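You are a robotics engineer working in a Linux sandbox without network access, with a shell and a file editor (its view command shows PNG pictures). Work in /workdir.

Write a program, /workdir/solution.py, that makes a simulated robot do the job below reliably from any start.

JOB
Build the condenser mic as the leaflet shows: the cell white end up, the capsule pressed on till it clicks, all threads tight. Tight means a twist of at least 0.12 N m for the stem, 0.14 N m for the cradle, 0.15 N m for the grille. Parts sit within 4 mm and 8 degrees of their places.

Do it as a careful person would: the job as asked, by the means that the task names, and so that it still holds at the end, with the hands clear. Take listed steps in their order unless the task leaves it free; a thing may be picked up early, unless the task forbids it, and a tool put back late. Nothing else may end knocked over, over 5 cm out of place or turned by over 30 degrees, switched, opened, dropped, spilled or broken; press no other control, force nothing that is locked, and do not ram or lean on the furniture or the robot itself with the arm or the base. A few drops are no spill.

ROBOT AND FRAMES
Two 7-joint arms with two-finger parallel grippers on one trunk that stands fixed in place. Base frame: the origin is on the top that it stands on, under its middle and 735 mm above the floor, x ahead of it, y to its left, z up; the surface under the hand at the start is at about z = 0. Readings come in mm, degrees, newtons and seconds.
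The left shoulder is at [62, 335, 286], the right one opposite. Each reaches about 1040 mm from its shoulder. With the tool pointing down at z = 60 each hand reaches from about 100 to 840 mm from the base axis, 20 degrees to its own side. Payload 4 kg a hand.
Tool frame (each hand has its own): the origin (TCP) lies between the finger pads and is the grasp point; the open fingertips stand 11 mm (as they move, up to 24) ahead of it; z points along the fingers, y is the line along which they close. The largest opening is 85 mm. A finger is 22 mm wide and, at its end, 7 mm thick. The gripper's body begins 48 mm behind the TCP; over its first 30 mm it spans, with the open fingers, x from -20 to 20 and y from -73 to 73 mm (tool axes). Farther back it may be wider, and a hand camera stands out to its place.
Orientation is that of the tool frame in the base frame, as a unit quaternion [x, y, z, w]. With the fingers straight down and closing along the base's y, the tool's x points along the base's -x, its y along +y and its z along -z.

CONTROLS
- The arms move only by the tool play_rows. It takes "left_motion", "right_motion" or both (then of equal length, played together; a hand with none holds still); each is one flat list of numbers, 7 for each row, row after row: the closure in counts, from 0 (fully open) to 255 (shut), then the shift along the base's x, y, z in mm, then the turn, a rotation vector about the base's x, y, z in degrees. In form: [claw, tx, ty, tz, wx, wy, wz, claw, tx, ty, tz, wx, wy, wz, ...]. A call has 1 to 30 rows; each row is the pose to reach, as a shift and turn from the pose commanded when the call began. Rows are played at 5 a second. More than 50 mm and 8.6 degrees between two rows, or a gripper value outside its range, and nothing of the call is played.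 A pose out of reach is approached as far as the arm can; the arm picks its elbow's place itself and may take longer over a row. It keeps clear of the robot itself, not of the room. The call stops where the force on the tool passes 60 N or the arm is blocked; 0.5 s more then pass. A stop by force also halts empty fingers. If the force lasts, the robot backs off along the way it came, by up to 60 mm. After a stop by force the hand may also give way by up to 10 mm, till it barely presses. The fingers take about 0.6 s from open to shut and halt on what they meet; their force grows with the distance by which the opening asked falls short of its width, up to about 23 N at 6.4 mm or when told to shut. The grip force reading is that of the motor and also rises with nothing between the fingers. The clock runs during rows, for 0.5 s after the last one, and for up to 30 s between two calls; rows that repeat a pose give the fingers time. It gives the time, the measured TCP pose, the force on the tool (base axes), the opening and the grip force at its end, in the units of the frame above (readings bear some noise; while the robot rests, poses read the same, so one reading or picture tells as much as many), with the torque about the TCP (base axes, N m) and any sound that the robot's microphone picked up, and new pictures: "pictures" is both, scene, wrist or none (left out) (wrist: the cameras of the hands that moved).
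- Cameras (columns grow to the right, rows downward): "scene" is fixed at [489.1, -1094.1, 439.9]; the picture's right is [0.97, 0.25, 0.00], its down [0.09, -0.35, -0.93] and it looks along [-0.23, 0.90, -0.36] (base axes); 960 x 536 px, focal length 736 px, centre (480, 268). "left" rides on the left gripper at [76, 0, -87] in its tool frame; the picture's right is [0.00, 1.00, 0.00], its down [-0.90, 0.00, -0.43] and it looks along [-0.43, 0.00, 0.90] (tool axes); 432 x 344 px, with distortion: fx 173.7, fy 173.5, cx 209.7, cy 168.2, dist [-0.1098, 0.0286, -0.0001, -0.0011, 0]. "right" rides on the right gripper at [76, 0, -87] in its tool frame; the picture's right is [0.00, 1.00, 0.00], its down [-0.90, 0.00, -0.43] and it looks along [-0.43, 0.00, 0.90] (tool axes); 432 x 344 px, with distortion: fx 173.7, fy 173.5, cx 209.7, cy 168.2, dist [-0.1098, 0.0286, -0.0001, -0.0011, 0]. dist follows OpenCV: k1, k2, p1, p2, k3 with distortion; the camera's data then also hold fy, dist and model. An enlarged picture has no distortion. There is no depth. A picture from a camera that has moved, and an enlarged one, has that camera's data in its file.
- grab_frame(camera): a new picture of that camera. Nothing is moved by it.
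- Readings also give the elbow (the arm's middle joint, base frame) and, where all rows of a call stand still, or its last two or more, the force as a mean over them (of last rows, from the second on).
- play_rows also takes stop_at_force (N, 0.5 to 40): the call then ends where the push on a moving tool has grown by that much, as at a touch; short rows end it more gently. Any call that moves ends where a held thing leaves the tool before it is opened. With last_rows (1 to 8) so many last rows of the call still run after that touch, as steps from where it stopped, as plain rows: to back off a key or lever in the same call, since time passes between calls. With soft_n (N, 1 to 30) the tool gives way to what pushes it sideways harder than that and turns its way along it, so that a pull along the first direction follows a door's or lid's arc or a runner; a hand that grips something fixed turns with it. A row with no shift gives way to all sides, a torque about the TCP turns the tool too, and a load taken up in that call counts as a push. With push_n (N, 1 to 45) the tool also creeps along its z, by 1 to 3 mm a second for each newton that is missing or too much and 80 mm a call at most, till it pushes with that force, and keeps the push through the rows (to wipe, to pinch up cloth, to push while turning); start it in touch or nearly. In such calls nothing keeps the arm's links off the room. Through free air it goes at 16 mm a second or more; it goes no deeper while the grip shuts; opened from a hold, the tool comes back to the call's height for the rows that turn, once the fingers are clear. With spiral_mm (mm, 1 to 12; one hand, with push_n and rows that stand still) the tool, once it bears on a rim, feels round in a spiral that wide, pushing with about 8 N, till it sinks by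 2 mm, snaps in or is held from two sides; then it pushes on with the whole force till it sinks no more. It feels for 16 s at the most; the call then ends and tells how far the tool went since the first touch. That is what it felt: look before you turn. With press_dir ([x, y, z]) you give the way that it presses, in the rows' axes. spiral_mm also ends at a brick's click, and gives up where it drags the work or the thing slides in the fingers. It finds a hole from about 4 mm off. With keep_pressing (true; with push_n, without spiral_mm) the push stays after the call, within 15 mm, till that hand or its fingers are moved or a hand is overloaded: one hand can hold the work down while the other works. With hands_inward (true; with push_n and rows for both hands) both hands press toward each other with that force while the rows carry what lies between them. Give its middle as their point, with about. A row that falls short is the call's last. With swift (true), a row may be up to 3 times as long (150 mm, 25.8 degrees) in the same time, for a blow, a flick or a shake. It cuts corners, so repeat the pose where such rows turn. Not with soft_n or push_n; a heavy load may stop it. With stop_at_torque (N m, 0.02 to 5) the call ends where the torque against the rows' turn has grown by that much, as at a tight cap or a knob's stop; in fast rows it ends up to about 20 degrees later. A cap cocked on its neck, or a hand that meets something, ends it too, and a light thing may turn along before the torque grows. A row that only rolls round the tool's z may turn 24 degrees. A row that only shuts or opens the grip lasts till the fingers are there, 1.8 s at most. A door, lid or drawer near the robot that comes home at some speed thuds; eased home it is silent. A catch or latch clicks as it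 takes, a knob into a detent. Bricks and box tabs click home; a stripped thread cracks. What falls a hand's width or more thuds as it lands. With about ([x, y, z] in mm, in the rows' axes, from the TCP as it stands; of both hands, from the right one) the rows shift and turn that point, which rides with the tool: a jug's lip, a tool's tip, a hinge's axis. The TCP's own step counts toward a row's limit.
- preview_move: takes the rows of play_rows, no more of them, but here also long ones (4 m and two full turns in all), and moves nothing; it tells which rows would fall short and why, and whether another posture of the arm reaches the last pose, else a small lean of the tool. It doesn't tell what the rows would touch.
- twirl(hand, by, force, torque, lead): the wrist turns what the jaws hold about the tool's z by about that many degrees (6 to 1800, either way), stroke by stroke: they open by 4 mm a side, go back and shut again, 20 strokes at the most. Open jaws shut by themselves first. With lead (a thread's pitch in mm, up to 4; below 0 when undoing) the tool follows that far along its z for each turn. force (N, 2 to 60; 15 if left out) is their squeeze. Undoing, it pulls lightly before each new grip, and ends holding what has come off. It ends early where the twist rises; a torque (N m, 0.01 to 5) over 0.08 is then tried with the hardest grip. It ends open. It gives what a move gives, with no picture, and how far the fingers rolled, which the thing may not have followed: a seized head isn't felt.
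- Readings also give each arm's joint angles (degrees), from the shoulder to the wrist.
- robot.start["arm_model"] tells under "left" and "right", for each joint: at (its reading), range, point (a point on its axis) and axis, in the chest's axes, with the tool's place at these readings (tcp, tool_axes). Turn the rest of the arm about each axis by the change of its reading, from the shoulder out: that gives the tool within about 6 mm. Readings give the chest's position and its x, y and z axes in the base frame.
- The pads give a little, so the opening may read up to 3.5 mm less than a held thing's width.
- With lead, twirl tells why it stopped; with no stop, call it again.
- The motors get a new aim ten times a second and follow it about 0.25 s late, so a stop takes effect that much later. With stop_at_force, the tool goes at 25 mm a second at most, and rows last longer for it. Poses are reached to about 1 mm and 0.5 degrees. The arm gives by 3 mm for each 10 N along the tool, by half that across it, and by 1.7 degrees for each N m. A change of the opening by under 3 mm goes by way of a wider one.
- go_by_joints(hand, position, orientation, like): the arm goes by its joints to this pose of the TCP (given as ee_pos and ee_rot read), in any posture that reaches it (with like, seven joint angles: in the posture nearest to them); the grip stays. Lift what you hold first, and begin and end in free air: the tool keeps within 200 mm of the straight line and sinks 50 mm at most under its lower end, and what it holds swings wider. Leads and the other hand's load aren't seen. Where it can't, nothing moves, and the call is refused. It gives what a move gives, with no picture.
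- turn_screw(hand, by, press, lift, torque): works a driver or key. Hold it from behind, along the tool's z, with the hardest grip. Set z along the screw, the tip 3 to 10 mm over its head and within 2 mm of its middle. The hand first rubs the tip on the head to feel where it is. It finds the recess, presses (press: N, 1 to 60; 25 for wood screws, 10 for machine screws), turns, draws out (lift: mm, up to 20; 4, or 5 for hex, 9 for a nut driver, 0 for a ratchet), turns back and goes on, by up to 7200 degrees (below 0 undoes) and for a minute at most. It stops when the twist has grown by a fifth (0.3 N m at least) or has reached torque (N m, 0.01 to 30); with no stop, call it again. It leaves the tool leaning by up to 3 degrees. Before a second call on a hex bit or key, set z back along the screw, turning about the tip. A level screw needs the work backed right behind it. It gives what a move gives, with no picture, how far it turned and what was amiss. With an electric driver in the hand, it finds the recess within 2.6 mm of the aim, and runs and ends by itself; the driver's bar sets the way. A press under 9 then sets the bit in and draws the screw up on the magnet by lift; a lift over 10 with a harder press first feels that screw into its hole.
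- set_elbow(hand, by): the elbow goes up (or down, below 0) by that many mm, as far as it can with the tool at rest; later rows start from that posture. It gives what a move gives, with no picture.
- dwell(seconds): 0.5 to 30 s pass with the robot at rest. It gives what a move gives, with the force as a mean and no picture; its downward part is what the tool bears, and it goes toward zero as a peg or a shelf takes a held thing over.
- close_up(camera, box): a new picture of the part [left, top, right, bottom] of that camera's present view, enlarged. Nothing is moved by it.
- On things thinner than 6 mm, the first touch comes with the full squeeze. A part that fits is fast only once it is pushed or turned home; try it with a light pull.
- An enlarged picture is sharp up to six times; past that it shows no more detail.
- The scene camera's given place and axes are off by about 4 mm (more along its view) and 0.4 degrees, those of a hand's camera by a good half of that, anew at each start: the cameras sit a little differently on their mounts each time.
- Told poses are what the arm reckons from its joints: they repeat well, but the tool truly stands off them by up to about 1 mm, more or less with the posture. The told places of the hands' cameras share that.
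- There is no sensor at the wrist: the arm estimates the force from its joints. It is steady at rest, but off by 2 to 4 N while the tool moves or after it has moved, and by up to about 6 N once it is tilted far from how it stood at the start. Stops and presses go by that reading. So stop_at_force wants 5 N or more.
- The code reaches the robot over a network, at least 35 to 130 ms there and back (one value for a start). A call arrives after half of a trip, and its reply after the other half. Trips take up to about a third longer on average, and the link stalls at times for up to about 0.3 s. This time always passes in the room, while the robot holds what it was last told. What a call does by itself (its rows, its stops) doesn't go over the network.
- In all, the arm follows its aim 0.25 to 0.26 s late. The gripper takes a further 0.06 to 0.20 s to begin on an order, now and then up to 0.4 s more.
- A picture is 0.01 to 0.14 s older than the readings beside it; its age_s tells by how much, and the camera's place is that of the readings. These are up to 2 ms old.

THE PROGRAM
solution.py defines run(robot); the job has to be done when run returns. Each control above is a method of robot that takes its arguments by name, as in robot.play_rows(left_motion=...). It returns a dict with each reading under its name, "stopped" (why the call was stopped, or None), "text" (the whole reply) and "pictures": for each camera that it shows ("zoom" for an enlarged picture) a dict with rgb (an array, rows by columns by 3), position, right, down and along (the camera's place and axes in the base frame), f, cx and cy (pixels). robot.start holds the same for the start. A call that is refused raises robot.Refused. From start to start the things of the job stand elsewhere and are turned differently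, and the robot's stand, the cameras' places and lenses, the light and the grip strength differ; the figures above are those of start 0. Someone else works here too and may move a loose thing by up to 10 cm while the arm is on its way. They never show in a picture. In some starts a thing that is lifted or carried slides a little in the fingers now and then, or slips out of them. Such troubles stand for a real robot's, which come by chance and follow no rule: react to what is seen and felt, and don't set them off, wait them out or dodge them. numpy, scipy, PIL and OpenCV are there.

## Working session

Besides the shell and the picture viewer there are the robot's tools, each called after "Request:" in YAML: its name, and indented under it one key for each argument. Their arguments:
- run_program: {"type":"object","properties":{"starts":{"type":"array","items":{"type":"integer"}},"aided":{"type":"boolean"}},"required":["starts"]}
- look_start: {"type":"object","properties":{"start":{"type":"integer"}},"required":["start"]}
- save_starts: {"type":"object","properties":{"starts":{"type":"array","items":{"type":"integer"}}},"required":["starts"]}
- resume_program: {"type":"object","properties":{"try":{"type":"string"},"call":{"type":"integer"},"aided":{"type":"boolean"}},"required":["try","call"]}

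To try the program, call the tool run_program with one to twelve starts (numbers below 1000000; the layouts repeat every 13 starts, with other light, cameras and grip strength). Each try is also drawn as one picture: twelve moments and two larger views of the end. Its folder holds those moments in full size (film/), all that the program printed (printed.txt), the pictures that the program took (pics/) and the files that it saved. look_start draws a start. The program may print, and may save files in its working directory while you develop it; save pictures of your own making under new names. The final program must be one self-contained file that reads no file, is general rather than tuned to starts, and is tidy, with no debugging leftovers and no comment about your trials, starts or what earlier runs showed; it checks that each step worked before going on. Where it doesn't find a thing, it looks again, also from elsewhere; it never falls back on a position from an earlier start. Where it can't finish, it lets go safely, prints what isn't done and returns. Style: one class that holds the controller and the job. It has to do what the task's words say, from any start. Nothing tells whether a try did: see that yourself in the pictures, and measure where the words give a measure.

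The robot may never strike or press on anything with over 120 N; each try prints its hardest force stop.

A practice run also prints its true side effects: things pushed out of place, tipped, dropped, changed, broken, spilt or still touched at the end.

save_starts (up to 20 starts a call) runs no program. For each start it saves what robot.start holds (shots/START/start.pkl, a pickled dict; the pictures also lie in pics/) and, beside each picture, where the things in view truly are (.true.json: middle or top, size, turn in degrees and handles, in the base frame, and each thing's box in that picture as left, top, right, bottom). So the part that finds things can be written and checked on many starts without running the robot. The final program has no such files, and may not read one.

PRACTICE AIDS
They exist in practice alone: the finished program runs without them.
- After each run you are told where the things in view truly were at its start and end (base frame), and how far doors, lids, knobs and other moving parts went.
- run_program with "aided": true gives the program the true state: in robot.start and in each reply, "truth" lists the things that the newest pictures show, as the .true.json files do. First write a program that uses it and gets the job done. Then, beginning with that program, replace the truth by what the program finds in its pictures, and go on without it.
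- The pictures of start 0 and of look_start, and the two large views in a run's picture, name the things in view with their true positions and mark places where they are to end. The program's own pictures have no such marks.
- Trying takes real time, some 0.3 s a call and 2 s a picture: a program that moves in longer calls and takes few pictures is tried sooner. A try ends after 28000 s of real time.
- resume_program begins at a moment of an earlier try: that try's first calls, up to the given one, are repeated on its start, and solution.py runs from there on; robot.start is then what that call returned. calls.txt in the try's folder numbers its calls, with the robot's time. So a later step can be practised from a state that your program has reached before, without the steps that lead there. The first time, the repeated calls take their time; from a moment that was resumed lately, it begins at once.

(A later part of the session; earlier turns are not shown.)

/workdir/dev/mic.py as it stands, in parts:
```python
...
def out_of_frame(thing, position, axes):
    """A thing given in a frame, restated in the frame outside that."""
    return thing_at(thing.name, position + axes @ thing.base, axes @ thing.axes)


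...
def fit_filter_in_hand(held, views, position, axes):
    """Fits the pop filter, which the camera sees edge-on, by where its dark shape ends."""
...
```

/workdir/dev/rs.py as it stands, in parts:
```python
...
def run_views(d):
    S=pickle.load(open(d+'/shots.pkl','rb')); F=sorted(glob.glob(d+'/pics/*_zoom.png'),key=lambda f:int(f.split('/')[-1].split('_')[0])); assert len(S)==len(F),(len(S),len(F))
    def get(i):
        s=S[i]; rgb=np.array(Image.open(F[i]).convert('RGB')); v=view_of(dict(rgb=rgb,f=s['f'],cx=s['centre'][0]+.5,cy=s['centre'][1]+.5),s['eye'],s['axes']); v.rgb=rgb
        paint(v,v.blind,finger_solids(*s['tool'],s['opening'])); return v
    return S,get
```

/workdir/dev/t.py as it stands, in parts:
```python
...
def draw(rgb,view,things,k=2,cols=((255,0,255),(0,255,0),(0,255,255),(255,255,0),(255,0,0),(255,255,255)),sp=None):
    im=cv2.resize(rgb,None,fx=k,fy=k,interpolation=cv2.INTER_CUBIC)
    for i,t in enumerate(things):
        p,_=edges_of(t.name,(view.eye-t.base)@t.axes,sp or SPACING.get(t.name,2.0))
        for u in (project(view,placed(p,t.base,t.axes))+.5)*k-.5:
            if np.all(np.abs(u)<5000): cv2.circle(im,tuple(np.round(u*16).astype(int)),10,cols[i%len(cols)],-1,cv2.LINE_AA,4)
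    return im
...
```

Request:
run_program:
  starts: [2,3,4,6,1,9,8]
  aided: true

```text
start 2: the program ran to its end; ended at 93 s after 68 calls; force stops 0; side effects: none; picture: runs/021_start2/film.png
truly, at the start (base frame, mm): microphone body middle [173.0, -273.0, 41.0], turned -150.0 degrees; microphone cell middle [469.0, -358.0, 34.0], turned 150.0 degrees; trim ring middle [477.0, -435.0, 19.0], turned -135.0 degrees; pop filter middle [523.0, -353.0, 104.0], turned -45.0 degrees; stem middle [528.0, -297.0, 34.0], turned 63.0 degrees; cradle middle [149.0, -78.0, 27.0], turned -107.0 degrees; capsule middle [407.0, -319.0, 19.0], turned -43.0 degrees; grille middle [343.0, -406.0, 25.0], turned -135.0 degrees; microphone leaflet middle [510.0, -78.0, 133.0], turned -45.0 degrees; microphone foot middle [336.0, -230.0, 29.0], turned -45.0 degrees; microphone board middle [336.0, -230.0, 18.0], turned -45.0 degrees; teal band t-shirt middle [165.0, 196.0, 36.0], its own corners (two of the hem, then the upper outer ends) [[108.0, 140.0, 2.0], [152.0, 198.0, 2.0], [263.0, 164.0, 1.0], [67.0, 216.0, 1.0]], the middle of its top edge [232.0, 245.0, 5.0], 19% lying open
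truly, at the end (base frame, mm): microphone body middle [173.0, -273.0, 41.0], turned -150.0 degrees; microphone cell middle [469.0, -358.0, 34.0], turned 150.0 degrees; trim ring middle [477.0, -435.0, 19.0], turned -135.0 degrees; pop filter middle [281.0, -245.0, 51.0], turned 135.0 degrees; stem middle [528.0, -297.0, 34.0], turned 63.0 degrees; cradle middle [149.0, -78.0, 27.0], turned -107.0 degrees; capsule middle [407.0, -319.0, 19.0], turned -43.0 degrees; grille middle [343.0, -406.0, 25.0], turned -135.0 degrees; microphone foot middle [336.0, -230.0, 29.0], turned -45.0 degrees; microphone board middle [336.0, -230.0, 18.0], turned -45.0 degrees; microphone leaflet middle [510.0, -78.0, 133.0], turned -45.0 degrees
put on 1 t 92.4

start 3: the program ran to its end; ended at 143 s after 109 calls; force stops 0; side effects: none; picture: runs/021_start3/film.png
truly, at the start (base frame, mm): microphone body middle [216.0, -9.0, 50.0], turned -123.0 degrees; microphone cell middle [423.0, -288.0, 34.0], turned 15.0 degrees; trim ring middle [477.0, -435.0, 19.0], turned -135.0 degrees; pop filter middle [523.0, -353.0, 104.0], turned -45.0 degrees; stem middle [456.0, -177.0, 18.0], turned -137.0 degrees; cradle middle [139.0, -41.0, 27.0], turned -100.0 degrees; capsule middle [559.0, -479.0, 10.0], turned 44.0 degrees; grille middle [176.0, -226.0, 29.0], turned 178.0 degrees; microphone leaflet middle [521.0, -86.0, 133.0], turned -45.0 degrees; microphone foot middle [336.0, -230.0, 29.0], turned -45.0 degrees; microphone board middle [336.0, -230.0, 18.0], turned -45.0 degrees
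truly, at the end (base frame, mm): microphone body middle [216.0, -9.0, 50.0], turned -123.0 degrees; microphone cell middle [423.0, -288.0, 34.0], turned 15.0 degrees; trim ring middle [478.0, -435.0, 19.0], turned -135.0 degrees; pop filter middle [184.0, -307.0, 9.0], turned -50.0 degrees; stem middle [456.0, -177.0, 18.0], turned -137.0 degrees; cradle middle [139.0, -41.0, 27.0], turned -100.0 degrees; capsule middle [559.0, -479.0, 10.0], turned 44.0 degrees; grille middle [175.0, -226.0, 29.0], turned 180.0 degrees; microphone foot middle [336.0, -230.0, 29.0], turned -45.0 degrees; microphone board middle [336.0, -230.0, 18.0], turned -45.0 degrees; microphone leaflet middle [521.0, -86.0, 133.0], turned -45.0 degrees; teal band t-shirt middle [165.0, 196.0, 36.0], its own corners (two of the hem, then the upper outer ends) [[108.0, 140.0, 2.0], [152.0, 198.0, 2.0], [263.0, 164.0, 1.0], [67.0, 216.0, 1.0]], the middle of its top edge [232.0, 245.0, 5.0], 19% lying open
Setback: the filter did not go in.
Setback: the filter did not stay on.
Setback: no hand can take the filter where it is.
Setback: no hand can take the filter where it is.
Setback: no hand can take the filter where it is.
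Setback: no hand can take the filter where it is.
Setback: no hand can take the filter where it is.
put on 0 t 142.0

start 4: the program ran to its end; ended at 261 s after 150 calls; force stops 0; side effects: mic screen is still touched; picture: runs/021_start4/film.png
truly, at the start (base frame, mm): microphone body middle [138.0, -47.0, 50.0], turned 2.0 degrees; microphone cell middle [161.0, -342.0, 25.0], turned 101.0 degrees; trim ring middle [442.0, -470.0, 19.0], turned -135.0 degrees; pop filter middle [488.0, -389.0, 104.0], turned -45.0 degrees; stem middle [149.0, -284.0, 25.0], turned 100.0 degrees; cradle middle [165.0, -168.0, 27.0], turned -129.0 degrees; capsule middle [569.0, -342.0, 10.0], turned 75.0 degrees; grille middle [185.0, -409.0, 25.0], turned -154.0 degrees; microphone leaflet middle [469.0, -78.0, 133.0], turned -45.0 degrees; microphone foot middle [301.0, -265.0, 29.0], turned -45.0 degrees; microphone board middle [301.0, -265.0, 18.0], turned -45.0 degrees; orange band t-shirt middle [719.0, -443.0, 36.0], its own corners (two of the hem, then the upper outer ends) [[776.0, -387.0, 2.0], [732.0, -446.0, 2.0], [620.0, -411.0, 1.0], [817.0, -463.0, 1.0]], the middle of its top edge [652.0, -492.0, 5.0], 19% lying open
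truly, at the end (base frame, mm): microphone body middle [138.0, -47.0, 50.0], turned 3.0 degrees; microphone cell middle [161.0, -342.0, 25.0], turned 101.0 degrees; trim ring middle [442.0, -470.0, 19.0], turned -135.0 degrees; pop filter middle [270.0, -299.0, 143.0], turned -46.0 degrees; stem middle [149.0, -284.0, 25.0], turned 100.0 degrees; cradle middle [165.0, -168.0, 27.0], turned -129.0 degrees; capsule middle [569.0, -342.0, 10.0], turned 75.0 degrees; grille middle [185.0, -409.0, 25.0], turned -154.0 degrees; microphone foot middle [301.0, -265.0, 29.0], turned -45.0 degrees; microphone board middle [301.0, -265.0, 18.0], turned -45.0 degrees; microphone leaflet middle [469.0, -78.0, 133.0], turned -45.0 degrees
Setback: the filter did not go in.
Setback: the filter did not go in.
Setback: the filter did not go in.
Setback: the filter did not go in.
Setback: the filter did not go in.
Setback: the filter did not go in.
Setback: the filter did not go in.
put on 0 t 260.6

start 6: the program ran to its end; ended at 111 s after 79 calls; force stops 0; side effects: none; picture: runs/021_start6/film.png
truly, at the start (base frame, mm): microphone body middle [89.0, -195.0, 41.0], turned 155.0 degrees; microphone cell middle [351.0, -443.0, 34.0], turned 95.0 degrees; trim ring middle [230.0, -445.0, 19.0], turned -180.0 degrees; pop filter middle [320.0, -420.0, 104.0], turned -90.0 degrees; stem middle [80.0, -98.0, 25.0], turned -144.0 degrees; cradle middle [219.0, -44.0, 27.0], turned -46.0 degrees; capsule middle [173.0, -344.0, 14.0], turned 36.0 degrees; grille middle [158.0, -276.0, 25.0], turned -122.0 degrees; microphone leaflet middle [515.0, -157.0, 133.0], turned -92.0 degrees; microphone foot middle [275.0, -200.0, 29.0], turned -90.0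 degrees; microphone board middle [275.0, -200.0, 18.0], turned -90.0 degrees; orange band t-shirt middle [445.0, -622.0, 36.0], its own corners (two of the hem, then the upper outer ends) [[524.0, -622.0, 2.0], [452.0, -633.0, 2.0], [398.0, -529.0, 1.0], [500.0, -705.0, 1.0]], the middle of its top edge [363.0, -609.0, 5.0], 19% lying open; teal band t-shirt middle [455.0, 222.0, 36.0], its own corners (two of the hem, then the upper outer ends) [[376.0, 222.0, 2.0], [448.0, 233.0, 2.0], [502.0, 129.0, 1.0], [400.0, 305.0, 1.0]], the middle of its top edge [537.0, 209.0, 5.0], 19% lying open
truly, at the end (base frame, mm): microphone body middle [89.0, -195.0, 41.0], turned 155.0 degrees; microphone cell middle [351.0, -443.0, 34.0], turned 95.0 degrees; trim ring middle [230.0, -445.0, 19.0], turned 180.0 degrees; pop filter middle [225.0, -208.0, 119.0], turned -90.0 degrees; stem middle [80.0, -98.0, 25.0], turned -144.0 degrees; cradle middle [219.0, -44.0, 27.0], turned -46.0 degrees; capsule middle [173.0, -344.0, 14.0], turned 36.0 degrees; grille middle [158.0, -276.0, 25.0], turned -122.0 degrees; microphone foot middle [275.0, -200.0, 29.0], turned -90.0 degrees; microphone board middle [275.0, -200.0, 18.0], turned -90.0 degrees; microphone leaflet middle [515.0, -157.0, 133.0], turned -92.0 degrees
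Setback: the filter did not go in.
put on 1 t 111.1

start 1: the program ran to its end; ended at 88 s after 71 calls; force stops 0; side effects: none; picture: runs/021_start1/film.png
truly, at the start (base frame, mm): microphone body middle [242.0, -366.0, 41.0], turned 107.0 degrees; microphone cell middle [407.0, -322.0, 34.0], turned -31.0 degrees; trim ring middle [477.0, -435.0, 19.0], turned -135.0 degrees; pop filter middle [523.0, -354.0, 104.0], turned -45.0 degrees; stem middle [198.0, -198.0, 34.0], turned 145.0 degrees; cradle middle [146.0, -56.0, 27.0], turned -63.0 degrees; capsule middle [166.0, -253.0, 10.0], turned -159.0 degrees; grille middle [284.0, -432.0, 25.0], turned 61.0 degrees; microphone leaflet middle [513.0, -35.0, 133.0], turned -32.0 degrees; microphone foot middle [336.0, -230.0, 29.0], turned -45.0 degrees; microphone board middle [336.0, -230.0, 18.0], turned -45.0 degrees; orange band t-shirt middle [754.0, -408.0, 36.0], its own corners (two of the hem, then the upper outer ends) [[811.0, -352.0, 2.0], [767.0, -410.0, 2.0], [656.0, -376.0, 1.0], [852.0, -428.0, 1.0]], the middle of its top edge [687.0, -457.0, 5.0], 19% lying open
truly, at the end (base frame, mm): microphone body middle [242.0, -366.0, 41.0], turned 107.0 degrees; microphone cell middle [407.0, -322.0, 34.0], turned -31.0 degrees; trim ring middle [477.0, -435.0, 19.0], turned -135.0 degrees; pop filter middle [308.0, -269.0, 119.0], turned -45.0 degrees; stem middle [198.0, -198.0, 34.0], turned 145.0 degrees; cradle middle [146.0, -56.0, 27.0], turned -63.0 degrees; capsule middle [166.0, -253.0, 10.0], turned -159.0 degrees; grille middle [284.0, -432.0, 25.0], turned 61.0 degrees; microphone foot middle [336.0, -230.0, 29.0], turned -45.0 degrees; microphone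 board middle [336.0, -230.0, 18.0], turned -45.0 degrees; microphone leaflet middle [513.0, -35.0, 133.0], turned -32.0 degrees
put on 1 t 88.1

start 9: the program ran to its end; ended at 114 s after 98 calls; force stops 0; side effects: none; picture: runs/021_start9/film.png
truly, at the start (base frame, mm): microphone body middle [315.0, -105.0, 50.0], turned 55.0 degrees; microphone cell middle [465.0, -572.0, 25.0], turned 124.0 degrees; trim ring middle [477.0, -435.0, 19.0], turned -135.0 degrees; pop filter middle [523.0, -353.0, 104.0], turned -45.0 degrees; stem middle [441.0, -314.0, 34.0], turned 24.0 degrees; cradle middle [143.0, -61.0, 27.0], turned 29.0 degrees; capsule middle [240.0, -128.0, 19.0], turned 162.0 degrees; grille middle [236.0, -317.0, 25.0], turned -139.0 degrees; microphone leaflet middle [520.0, -97.0, 133.0], turned -46.0 degrees; microphone foot middle [336.0, -230.0, 29.0], turned -45.0 degrees; microphone board middle [336.0, -230.0, 18.0], turned -45.0 degrees
truly, at the end (base frame, mm): microphone body middle [315.0, -105.0, 50.0], turned 55.0 degrees; microphone cell middle [465.0, -572.0, 25.0], turned 124.0 degrees; trim ring middle [477.0, -435.0, 19.0], turned -135.0 degrees; pop filter middle [266.0, -233.0, 50.0], turned 135.0 degrees; stem middle [441.0, -314.0, 34.0], turned 24.0 degrees; cradle middle [143.0, -61.0, 27.0], turned 29.0 degrees; capsule middle [240.0, -128.0, 19.0], turned 162.0 degrees; grille middle [236.0, -317.0, 25.0], turned -139.0 degrees; microphone foot middle [336.0, -230.0, 29.0], turned -45.0 degrees; microphone board middle [336.0, -230.0, 18.0], turned -45.0 degrees; microphone leaflet middle [520.0, -97.0, 133.0], turned -46.0 degrees; teal band t-shirt middle [165.0, 196.0,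 36.0], its own corners (two of the hem, then the upper outer ends) [[108.0, 140.0, 2.0], [152.0, 198.0, 2.0], [263.0, 164.0, 1.0], [67.0, 216.0, 1.0]], the middle of its top edge [232.0, 245.0, 5.0], 19% lying open
Setback: the filter did not stay on.
Setback: no hand can take the filter where it is.
Setback: no hand can take the filter where it is.
Setback: no hand can take the filter where it is.
Setback: no hand can take the filter where it is.
Setback: no hand can take the filter where it is.
Setback: no hand can take the filter where it is.
put on 0 t 113.1

start 8: the program ran to its end; ended at 141 s after 103 calls; force stops 0; side effects: mic screen is still touched; picture: runs/021_start8/film.png
truly, at the start (base frame, mm): microphone body middle [228.0, -21.0, 50.0], turned 106.0 degrees; microphone cell middle [202.0, -266.0, 7.0], turned 135.0 degrees; trim ring middle [477.0, -435.0, 19.0], turned -135.0 degrees; pop filter middle [523.0, -354.0, 104.0], turned -45.0 degrees; stem middle [194.0, -349.0, 25.0], turned 39.0 degrees; cradle middle [149.0, -251.0, 18.0], turned 130.0 degrees; capsule middle [511.0, -401.0, 19.0], turned 128.0 degrees; grille middle [293.0, -416.0, 25.0], turned -163.0 degrees; microphone leaflet middle [530.0, -113.0, 133.0], turned -41.0 degrees; microphone foot middle [336.0, -230.0, 29.0], turned -45.0 degrees; microphone board middle [336.0, -230.0, 18.0], turned -45.0 degrees; orange band t-shirt middle [754.0, -408.0, 36.0], its own corners (two of the hem, then the upper outer ends) [[811.0, -352.0, 2.0], [767.0, -410.0, 2.0], [656.0, -376.0, 1.0], [852.0, -428.0, 1.0]], the middle of its top edge [687.0, -457.0, 5.0], 19% lying open
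truly, at the end (base frame, mm): microphone body middle [228.0, -20.0, 50.0], turned 106.0 degrees; microphone cell middle [202.0, -266.0, 7.0], turned 135.0 degrees; trim ring middle [477.0, -435.0, 19.0], turned -135.0 degrees; pop filter middle [284.0, -287.0, 158.0], turned -45.0 degrees; stem middle [194.0, -349.0, 25.0], turned 39.0 degrees; cradle middle [149.0, -251.0, 18.0], turned 130.0 degrees; capsule middle [511.0, -401.0, 19.0], turned 128.0 degrees; grille middle [293.0, -416.0, 25.0], turned -163.0 degrees; microphone foot middle [336.0, -230.0, 29.0], turned -45.0 degrees; microphone board middle [336.0, -230.0, 18.0], turned -45.0 degrees; microphone leaflet middle [530.0, -113.0, 133.0], turned -41.0 degrees
Setback: the filter did not go in.
Setback: the filter did not go in.
Setback: the filter sits amiss in the fingers.
Setback: the filter sits amiss in the fingers.
Setback: the filter sits amiss in the fingers.
Setback: the filter sits amiss in the fingers.
Setback: the filter sits amiss in the fingers.
put on 0 t 141.2
```

```bash
cd /workdir; for s in 2 3 4 6 1 9 8; do echo == $s; grep -v "note " runs/021_start$s/log.txt | cut -c1-230 | head -24; done
```

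```text
== 2
[36 t=31 rt=113] PLAN filter right cost 11 tilt 0 slant 90 
[49 t=69 rt=140]   closed right filter 8.0 38.4 dF [-1.7 -1.   0. ]
[54 t=74 rt=150]   fit_filter_in_hand filter sup 0.29 d [-8.49  8.08  1.73] rot 4.6 tilt 4.5 truth err [-0.83 -0.05 59.25] tilt 0
[56 t=74 rt=152] socket [-0.01 -0.13  0.  ] 0.6630692635540227
[56 t=74 rt=152]   mount foot sup 0.44 d [-1.47 -0.85 -0.16] rot 0.0 tilt 0.0 truth err [-0.09 -0.34 -5.46] tilt 0
[64 t=82 rt=163]   ! play_rows stopped in row 5 (right hand): the force on the tool changed by as much as was asked; the commanded pose now lies on the row's line, as far along as the tool got [] {'right': [2.3, -1.8, 0.0]}
[64 t=82 rt=163] inserted filter 39.71236795271754 14.5 [ 2.3 -1.8  0. ]
[65 t=90 rt=178]   ! play_rows stopped in row 2 (right hand): it sank and bears again, or is held from two sides; the commanded pose is now the measured one [] {'right': [1.1, -2.4, 1.0]}
[65 t=90 rt=178] spiral time_s: 90.0
left_ee_pos: [209.4, 24.0, 1195.3]
left_ee_rot: [0.055, -0.38, 0.878, -0.287]
left_wrist_force: [-7.6, -1.5, -2.1]
left_mean force: [-7.45, -1.49, -1.77]
left_torque: [-0.14, 0.36, 0.69]
left_opening: 85.2
left_grasp_force: 0.1
left_joint angles: [62.2, -4.9, -1.2, 35.1, -0.5, 15.0, 100 15.71116112065646
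[67 t=92 rt=182]   ! play_rows None ['heard: thud'] {'right': [1.2, -1.3, 0.2]}
[68 t=92 rt=183] inspect filter [ 0.14  0.07 -1.76] 0.2604620525607215
[68 t=92 rt=183]   inspect filter sup 0.26 d [ 0.14  0.07 -1.76] rot 0.0 tilt 0.0 truth err [ 20.18 -20.26 124.59] tilt 96
[68 t=92 rt=183]   TRUE {'filter': ([281.0, -245.0, 51.0], 96, 135.0), 'foot': ([336.0, -230.0, 29.0], 0, -45.0)}
[68 t=92 rt=183] END ['filter']
[68 t=92 rt=183] rss 345.1 cpu 28.446958785
== 3
[36 t=32 rt=110] PLAN filter right cost 10 tilt 0 slant 90 
[48 t=71 rt=139]   closed right filter 8.0 37.6 dF [-1.1 -1.4  0. ]
[54 t=77 rt=150]   fit_filter_in_hand filter sup 0.33 d [-8.3   9.22  1.8 ] rot 4.8 tilt 4.8 truth err [-0.56 -0.5  59.34] tilt 0
[56 t=77 rt=151] socket [ 0.01 -0.09  0.  ] 0.6704652325002021
[56 t=77 rt=151]   mount foot sup 0.50 d [-0.03 -0.56 -0.15] rot 0.0 tilt 0.0 truth err [ 0.88  0.37 -5.45] tilt 0
[63 t=84 rt=160]   ! play_rows stopped in row 4 (right hand): the force on the tool changed by as much as was asked; the commanded pose now lies on the row's line, as far along as the tool got [] {'right': [-0.7, 1.3, 0.2]}
[63 t=84 rt=160] inserted filter 39.91405134871742 14.5 [-0.7  1.3  0.2]
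[64 t=102 rt=195] spiral time_s: 101.6
left_ee_pos: [208.8, 24.9, 1196.0]
left_ee_rot: [0.054, -0.378, 0.879, -0.287]
left_wrist_force: [-0.4, 4.6, -3.9]
left_mean force: [-1.31, 5.09, -4.09]
left_torque: [-0.03, -0.16, 0.74]
left_opening: 85.2
left_grasp_force: 0.0
left_joint angles: [64.0, -5.0, 0.2, 35.2, 0.1, 14.7, 99.9 39.42611401877879
[64 t=102 rt=195] SETBACK the filter did not go in
[68 t=104 rt=200]   fit_filter_in_hand filter sup 0.48 d [2.22 1.83 0.28] rot 1.0 tilt 0.9 truth err [-2.84  4.16 59.74] tilt 5
[70 t=104 rt=201] socket [ 0.07 -0.1   0.  ] 0.6939870293861192
[70 t=104 rt=201]   mount foot sup 0.50 d [ 0.31  0.04 -0.12] rot 0.0 tilt 0.0 truth err [ 1.19  0.42 -5.57] tilt 0
[79 t=114 rt=214]   ! play_rows stopped in row 5 (right hand): the force on the tool changed by as much as was asked; the commanded pose now lies on the row's line, as far along as the tool got [] {'right': [-1.2, 0.9, 0.6]}
[79 t=114 rt=214] inserted filter 40.18624451049378 14.5 [-1.2  0.9  0.6]
[80 t=122 rt=230]   ! play_rows stopped in row 2 (right hand): it sank and bears again, or is held from two sides; the commanded pose is now the measured one [] {'right': [-0.3, 1.3, 2.6]}
[80 t=122 rt=230] spiral time_s: 121.5
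== 4
[36 t=32 rt=102] PLAN filter right cost 13 tilt 0 slant 90 
[50 t=70 rt=132]   closed right filter 7.9 38.4 dF [-1.6 -0.6 -0.1]
[55 t=74 rt=141]   fit_filter_in_hand filter sup 0.26 d [-7.18  6.4   1.61] rot 3.8 tilt 3.9 truth err [ 0.09  0.22 58.54] tilt 0
[57 t=74 rt=142] socket [ 0.13 -0.21  0.  ] 0.6339115752722977
[57 t=74 rt=142]   mount foot sup 0.38 d [-1.51 -0.94 -0.11] rot 0.0 tilt 0.0 truth err [-0.48 -0.29 -5.41] tilt 0
[66 t=83 rt=152]   ! play_rows stopped in row 5 (right hand): the force on the tool changed by as much as was asked; the commanded pose now lies on the row's line, as far along as the tool got [] {'right': [-0.2, -1.0, 0.3]}
[66 t=83 rt=152] inserted filter 39.48278440347574 14.5 [-0.2 -1.   0.3]
[67 t=100 rt=179] spiral time_s: 100.3
left_ee_pos: [186.1, 15.2, 1195.9]
left_ee_rot: [0.041, -0.381, 0.888, -0.254]
left_wrist_force: [-0.2, 1.0, -4.2]
left_mean force: [-0.12, 1.46, -3.92]
left_torque: [-0.25, -0.16, -0.12]
left_opening: 85.1
left_grasp_force: 0.0
left_joint angles: [67.0, -5.0, -0.6, 35.0, -1.2, 15.0, 1 39.30126627922164
[67 t=100 rt=179] SETBACK the filter did not go in
[71 t=103 rt=185]   fit_filter_in_hand filter sup 0.27 d [-0.15  0.24  0.24] rot 0.0 tilt 0.2 truth err [-2.48  2.95 59.51] tilt 4
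[73 t=103 rt=187] socket [ 0.11 -0.2   0.  ] 0.6198375476331683
[73 t=103 rt=187]   mount foot sup 0.41 d [ 0.91 -0.01 -0.12] rot 0.0 tilt 0.0 truth err [ 0.43 -0.3  -5.54] tilt 0
[82 t=112 rt=199]   ! play_rows stopped in row 5 (right hand): the force on the tool changed by as much as was asked; the commanded pose now lies on the row's line, as far along as the tool got [] {'right': [0.1, -0.2, -0.1]}
[82 t=112 rt=199] inserted filter 39.74706145839549 14.5 [ 0.1 -0.2 -0.1]
[83 t=129 rt=228] spiral time_s: 129.2
left_ee_pos: [186.0, 15.1, 1195.9]
== 6
[36 t=30 rt=98] PLAN filter right cost 15 tilt 0 slant 90 
[49 t=64 rt=123]   closed right filter 8.0 24.4 dF [ 0.3 -0.3 -0.2]
[55 t=71 rt=135]   fit_filter_in_hand filter sup 0.50 d [ 2.18 12.07 -0.04] rot 4.2 tilt 4.4 truth err [-0.29  1.94 58.59] tilt 0
[57 t=71 rt=137] socket [-0.02 -0.02  0.  ] 0.6643606557820314
[57 t=71 rt=137]   mount foot sup 0.43 d [-0.01  0.17 -0.08] rot 0.0 tilt 0.0 truth err [ 0.33  0.18 -5.38] tilt 0
[63 t=78 rt=145]   ! play_rows stopped in row 6 (right hand): the force on the tool changed by as much as was asked; the commanded pose now lies on the row's line, as far along as the tool got [] {'right': [-0.7, 0.6, 2.5]}
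[63 t=78 rt=145] inserted filter 37.85957246180254 14.5 [-0.7  0.6  2.5]
[64 t=96 rt=172] spiral time_s: 95.7
left_ee_pos: [186.3, 14.9, 1195.7]
left_ee_rot: [0.04, -0.382, 0.888, -0.254]
left_wrist_force: [0.1, -3.3, -2.2]
left_mean force: [-0.22, -3.87, -1.62]
left_torque: [-0.03, 0.22, 0.32]
left_opening: 85.2
left_grasp_force: 0.0
left_joint angles: [66.9, -5.0, -0.6, 34.9, -1.1, 15.2, 100. 37.25389143209321
[64 t=96 rt=172] SETBACK the filter did not go in
[68 t=98 rt=178]   fit_filter_in_hand filter sup 0.45 d [-0.21 -0.93  1.06] rot 0.1 tilt 0.2 truth err [ 0.55  6.65 58.55] tilt 5
[70 t=98 rt=180] socket [ 0.03 -0.03  0.  ] 0.6207195923119444
[70 t=98 rt=180]   mount foot sup 0.42 d [-0.46 -0.5  -0.12] rot 0.0 tilt 0.0 truth err [-0.14 -0.32 -5.49] tilt 0
[76 t=109 rt=192]   ! play_rows stopped in row 22 (right hand): the force on the tool changed by as much as was asked; the commanded pose now lies on the row's line, as far along as the tool got [] {'right': [0.3, -0.7, 0.9]}
[76 t=109 rt=192] inserted filter 14.24640635337957 14.5 [ 0.3 -0.7  0.9]
[79 t=111 rt=197] inspect filter [ 0.75  0.16 -3.37] 0.5105176969039219
[79 t=111 rt=197]   inspect filter sup 0.51 d [ 0.75  0.16 -3.37] rot 0.0 tilt 0.0 truth err [ 1.22  7.98 54.94] tilt 6
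== 1
[36 t=29 rt=94] PLAN filter right cost 11 tilt 0 slant 90 
[51 t=68 rt=124]   closed right filter 7.9 27.1 dF [ 1.1  0.6 -0.8]
[57 t=74 rt=133]   fit_filter_in_hand filter sup 0.29 d [-11.13  11.23   2.83] rot 6.3 tilt 6.0 truth err [-0.12 -0.81 59.5 ] tilt 1
[59 t=74 rt=135] socket [-0.   -0.42  0.  ] 0.664658592438578
[59 t=74 rt=135]   mount foot sup 0.46 d [ 2.   -0.24 -0.04] rot 0.0 tilt 0.0 truth err [ 2.1   0.27 -5.34] tilt 0
[68 t=86 rt=150]   ! play_rows stopped in row 20 (right hand): the force on the tool changed by as much as was asked; the commanded pose now lies on the row's line, as far along as the tool got [] {'right': [0.0, 0.5, 1.2]}
[68 t=86 rt=150] inserted filter 15.329950646225425 14.5 [0.  0.5 1.2]
[71 t=88 rt=154] inspect filter [-0.12  0.01 -1.68] 0.3655468897582549
[71 t=88 rt=154]   inspect filter sup 0.37 d [-0.12  0.01 -1.68] rot 0.0 tilt 0.0 truth err [-5.16  4.55 56.78] tilt 6
[71 t=88 rt=154]   TRUE {'filter': ([308.0, -269.0, 119.0], 6, -45.0), 'foot': ([336.0, -230.0, 29.0], 0, -45.0)}
[71 t=88 rt=154] END ['filter']
[71 t=88 rt=154] rss 348.552 cpu 28.251457227
== 9
[36 t=31 rt=103] PLAN filter right cost 11 tilt 0 slant 90 
[51 t=68 rt=132]   closed right filter 8.0 41.0 dF [-1.5 -1.8 -2.2]
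[57 t=73 rt=143]   fit_filter_in_hand filter sup 0.27 d [-8.92  8.89  1.78] rot 4.8 tilt 4.8 truth err [ 0.24 -0.02 59.73] tilt 0
[59 t=73 rt=144] socket [-0.01 -0.02  0.  ] 0.6597111307997721
[59 t=73 rt=144]   mount foot sup 0.45 d [ 0.49 -0.7  -0.13] rot 0.0 tilt 0.0 truth err [ 0.89  0.21 -5.43] tilt 0
[68 t=82 rt=156]   ! play_rows stopped in row 4 (right hand): the force on the tool changed by as much as was asked; the commanded pose now lies on the row's line, as far along as the tool got [] {'right': [-1.1, 0.8, 0.2]}
[68 t=82 rt=156] inserted filter 39.42122555060226 14.5 [-1.1  0.8  0.2]
[69 t=94 rt=174]   ! play_rows stopped in row 2 (right hand): it sank and bears again, or is held from two sides; the commanded pose is now the measured one [] {'right': [-1.8, 1.2, -0.4]}
[69 t=94 rt=174] spiral time_s: 93.7
left_ee_pos: [208.5, 24.5, 1195.4]
left_ee_rot: [0.052, -0.378, 0.879, -0.287]
left_wrist_force: [-3.2, 1.8, 1.3]
left_mean force: [-3.27, 1.57, 0.9]
left_torque: [-0.14, 0.31, -0.01]
left_opening: 85.1
left_grasp_force: 0.1
left_joint angles: [63.3, -5.1, -0.2, 35.4, -1.7, 14.6, 101.5] 15.402526057028126
[72 t=96 rt=179] inspect filter [ 0.27  0.33 -6.59] 0.23147518386563384
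[72 t=96 rt=179]   inspect filter sup 0.23 d [ 0.27  0.33 -6.59] rot 0.0 tilt 0.0 truth err [ 36.19 -31.35 120.78] tilt 95
[72 t=96 rt=179]   TRUE {'filter': ([266.0, -233.0, 50.0], 95, 135.0), 'foot': ([336.0, -230.0, 29.0], 0, -45.0)}
[74 t=98 rt=181] inspect filter [-0.13  0.37  0.19] 0.08232398216471035
[74 t=98 rt=181]   inspect filter sup 0.08 d [-0.13  0.37  0.19] rot 0.0 tilt 0.0 truth err [ 35.78 -31.31 127.56] tilt 95
[74 t=98 rt=181]   TRUE {'filter': ([266.0, -233.0, 50.0], 95, 135.0), 'foot': ([336.0, -230.0, 29.0], 0, -45.0)}
[98 t=113 rt=223] SETBACK the filter did not stay on
== 8
[36 t=30 rt=112] PLAN filter right cost 11 tilt 0 slant 90 
[51 t=70 rt=142]   closed right filter 8.0 25.9 dF [ 0.8  0.5 -0.2]
[56 t=75 rt=152]   fit_filter_in_hand filter sup 0.51 d [-8.84  4.74  1.36] rot 3.9 tilt 3.9 truth err [-0.16  0.05 59.07] tilt 0
[58 t=75 rt=153] socket [-0.05 -0.13  0.  ] 0.6704590817139452
[58 t=75 rt=153]   mount foot sup 0.48 d [-0.65  0.03 -0.18] rot 0.0 tilt 0.0 truth err [ 0.49  0.57 -5.48] tilt 0
[66 t=83 rt=162]   ! play_rows stopped in row 5 (right hand): the force on the tool changed by as much as was asked; the commanded pose now lies on the row's line, as far along as the tool got [] {'right': [-0.5, -0.4, 1.1]}
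[66 t=83 rt=162] inserted filter 39.99944649990718 14.5 [-0.5 -0.4  1.1]
[67 t=100 rt=191] spiral time_s: 100.2
left_ee_pos: [208.2, 24.7, 1196.3]
left_ee_rot: [0.054, -0.377, 0.879, -0.288]
left_wrist_force: [2.8, 2.5, 0.0]
left_mean force: [2.48, 2.63, -0.5]
left_torque: [0.36, -0.18, -0.38]
left_opening: 85.2
left_grasp_force: 0.1
left_joint angles: [62.0, -5.0, -1.5, 35.1, -0.2, 14.8, 99.9]
 39.19637634334495
[67 t=100 rt=191] SETBACK the filter did not go in
[71 t=103 rt=197]   fit_filter_in_hand filter sup 0.52 d [-0.93 -0.02 -0.05] rot 0.2 tilt 0.1 truth err [-2.79  2.52 59.18] tilt 4
[73 t=103 rt=198] socket [ 0.07 -0.08  0.  ] 0.6549411059110115
[73 t=103 rt=198]   mount foot sup 0.48 d [ 0.51  0.3  -0.11] rot 0.0 tilt 0.0 truth err [ 1.    0.88 -5.59] tilt 0
[82 t=112 rt=210]   ! play_rows stopped in row 4 (right hand): the force on the tool changed by as much as was asked; the commanded pose now lies on the row's line, as far along as the tool got [] {'right': [0.6, -1.1, 2.2]}
[82 t=112 rt=210] inserted filter 39.172778793184584 14.5 [ 0.6 -1.1  2.2]
[83 t=129 rt=239] spiral time_s: 128.7
```

```bash
cd /workdir; ls runs/021_start2 runs/021_start2/fit; cat dev/tf.py dev/rs.py; grep -n "def sheet" -A14 dev/x.py
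```

```text
runs/021_start2:
__pycache__
calls.txt
film
film.png
fit
log.txt
mic_used.py
pics
printed.txt
shots.pkl
solution.py

runs/021_start2/fit:
0054_fit_filter_in_hand_filter.jpg
0056_mount_foot.jpg
0068_inspect_filter.jpg
from rs import *
ims=[]
for st in (10,9,1,0,7,8):
    S,get=run_views(f'/workdir/runs/020_start{st}'); i=[k for k,s in enumerate(S) if s['load'] and s['load'].name=='filter'][0]; s=S[i]
    held=out_of_frame(s['load'],*s['tool']); V=[get(i),get(i+1)]; t0=time.time(); g=fit_filter_in_hand(held,V,*s['tool'])
    T=s['truth']['filter']; print(st,'centre d',(middle_of(g)-middle_of(held))@s['tool'][1],'tip d',(end_of(g)[0]-end_of(held)[0])@s['tool'][1],'true err',middle_of(g)-59*end_of(g)[1]-T['centre'],T['tilt'],f'{g.support:.2f} {time.time()-t0:.1f}')
    ims.append(np.hstack([cv2.resize(draw(v.rgb,v,[g],k=1,sp=1),(432,344)) for v in V]))
    c=[k for k,s in enumerate(S) if s['load'] and s['load'].name=='cell']
    for k in c:
        h=out_of_frame(S[k]['load'],*S[k]['tool']); v=get(k); f=thing_at('cell',2*middle_of(h)-h.base,h.axes*(1,-1,-1)); print('  cell',is_white_end_up(h,v),is_white_end_up(f,v),end='')
    print()
cv2.imwrite('/workdir/pics/a.png',cv2.resize(np.vstack([np.hstack(ims[k:k+2]) for k in (0,2,4)])[...,::-1],None,fx=.9,fy=.9))
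"""views of an earlier run, by call"""
from t import *
def run_views(d):
    S=pickle.load(open(d+'/shots.pkl','rb')); F=sorted(glob.glob(d+'/pics/*_zoom.png'),key=lambda f:int(f.split('/')[-1].split('_')[0])); assert len(S)==len(F),(len(S),len(F))
    def get(i):
        s=S[i]; rgb=np.array(Image.open(F[i]).convert('RGB')); v=view_of(dict(rgb=rgb,f=s['f'],cx=s['centre'][0]+.5,cy=s['centre'][1]+.5),s['eye'],s['axes']); v.rgb=rgb
        paint(v,v.blind,finger_solids(*s['tool'],s['opening'])); return v
    return S,get
95:def sheet(files,out,cols,crop=None,scale=1):
96-    I=[np.array(Image.open(f).convert('RGB')) if isinstance(f,str) else f for f in files]
97-    if crop: I=[i[:,max(0,(i.shape[1]-crop)//2):(i.shape[1]+crop)//2] for i in I]
98-    H=max(i.shape[0] for i in I); W=max(i.shape[1] for i in I)
99-    rows=-(-len(I)//cols); O=np.zeros((H*rows,W*cols,3),np.uint8)
100-    for k,i in enumerate(I): O[k//cols*H:k//cols*H+i.shape[0],k%cols*W:k%cols*W+i.shape[1]]=i
101-    if scale!=1: O=cv2.resize(O,None,fx=scale,fy=scale,interpolation=cv2.INTER_AREA if scale<1 else cv2.INTER_CUBIC)
102-    Image.fromarray(O).save(out)
```

```bash
cd /workdir/dev; cat > tf.py <<'EOF'
from rs import *
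ims=[]
for st in (2,3,6,8):
    S,get=run_views(f'/workdir/runs/021_start{st}'); i=[k for k,s in enumerate(S) if s['load'] and s['load'].name=='filter'][0]; s=S[i]
    held=out_of_frame(s['load'],*s['tool']); V=[get(i),get(i+1)]; g=fit_filter_in_hand(held,V,*s['tool'])
    print(st,s['load'].base,s['load'].axes.round(2).tolist(),[v.f for v in V],[v.rgb.shape for v in V])
    ims.append(np.hstack([cv2.resize(x,(432,344)) for x in (draw(V[0].rgb,V[0],[held],k=1,sp=3),V[1].rgb,draw(V[1].rgb,V[1],[held,g],k=1,sp=2))]))
cv2.imwrite('/workdir/pics/a.png',np.vstack(ims)[...,::-1])
EOF
python3 tf.py
```

```text
2 [-0.87 -4.   37.6 ] [[1.0, 0.0, -0.0], [0.0, 0.0, 1.0], [0.0, -1.0, 0.0]] [450.6, 1023.2] [(343, 432, 3), (343, 432, 3)]
3 [-0.58 -4.   37.11] [[1.0, -0.0, -0.0], [0.0, 0.0, 1.0], [-0.0, -1.0, 0.0]] [453.9, 1023.2] [(343, 432, 3), (343, 432, 3)]
6 [-0.42 -4.   37.52] [[1.0, -0.0, -0.0], [0.0, -0.0, 1.0], [-0.0, -1.0, -0.0]] [465.2, 1023.2] [(343, 432, 3), (343, 432, 3)]
8 [ 0.58 -4.   37.44] [[1.0, 0.0, -0.0], [0.0, 0.0, 1.0], [0.0, -1.0, 0.0]] [464.5, 1024.5] [(343, 432, 3), (343, 432, 3)]
```

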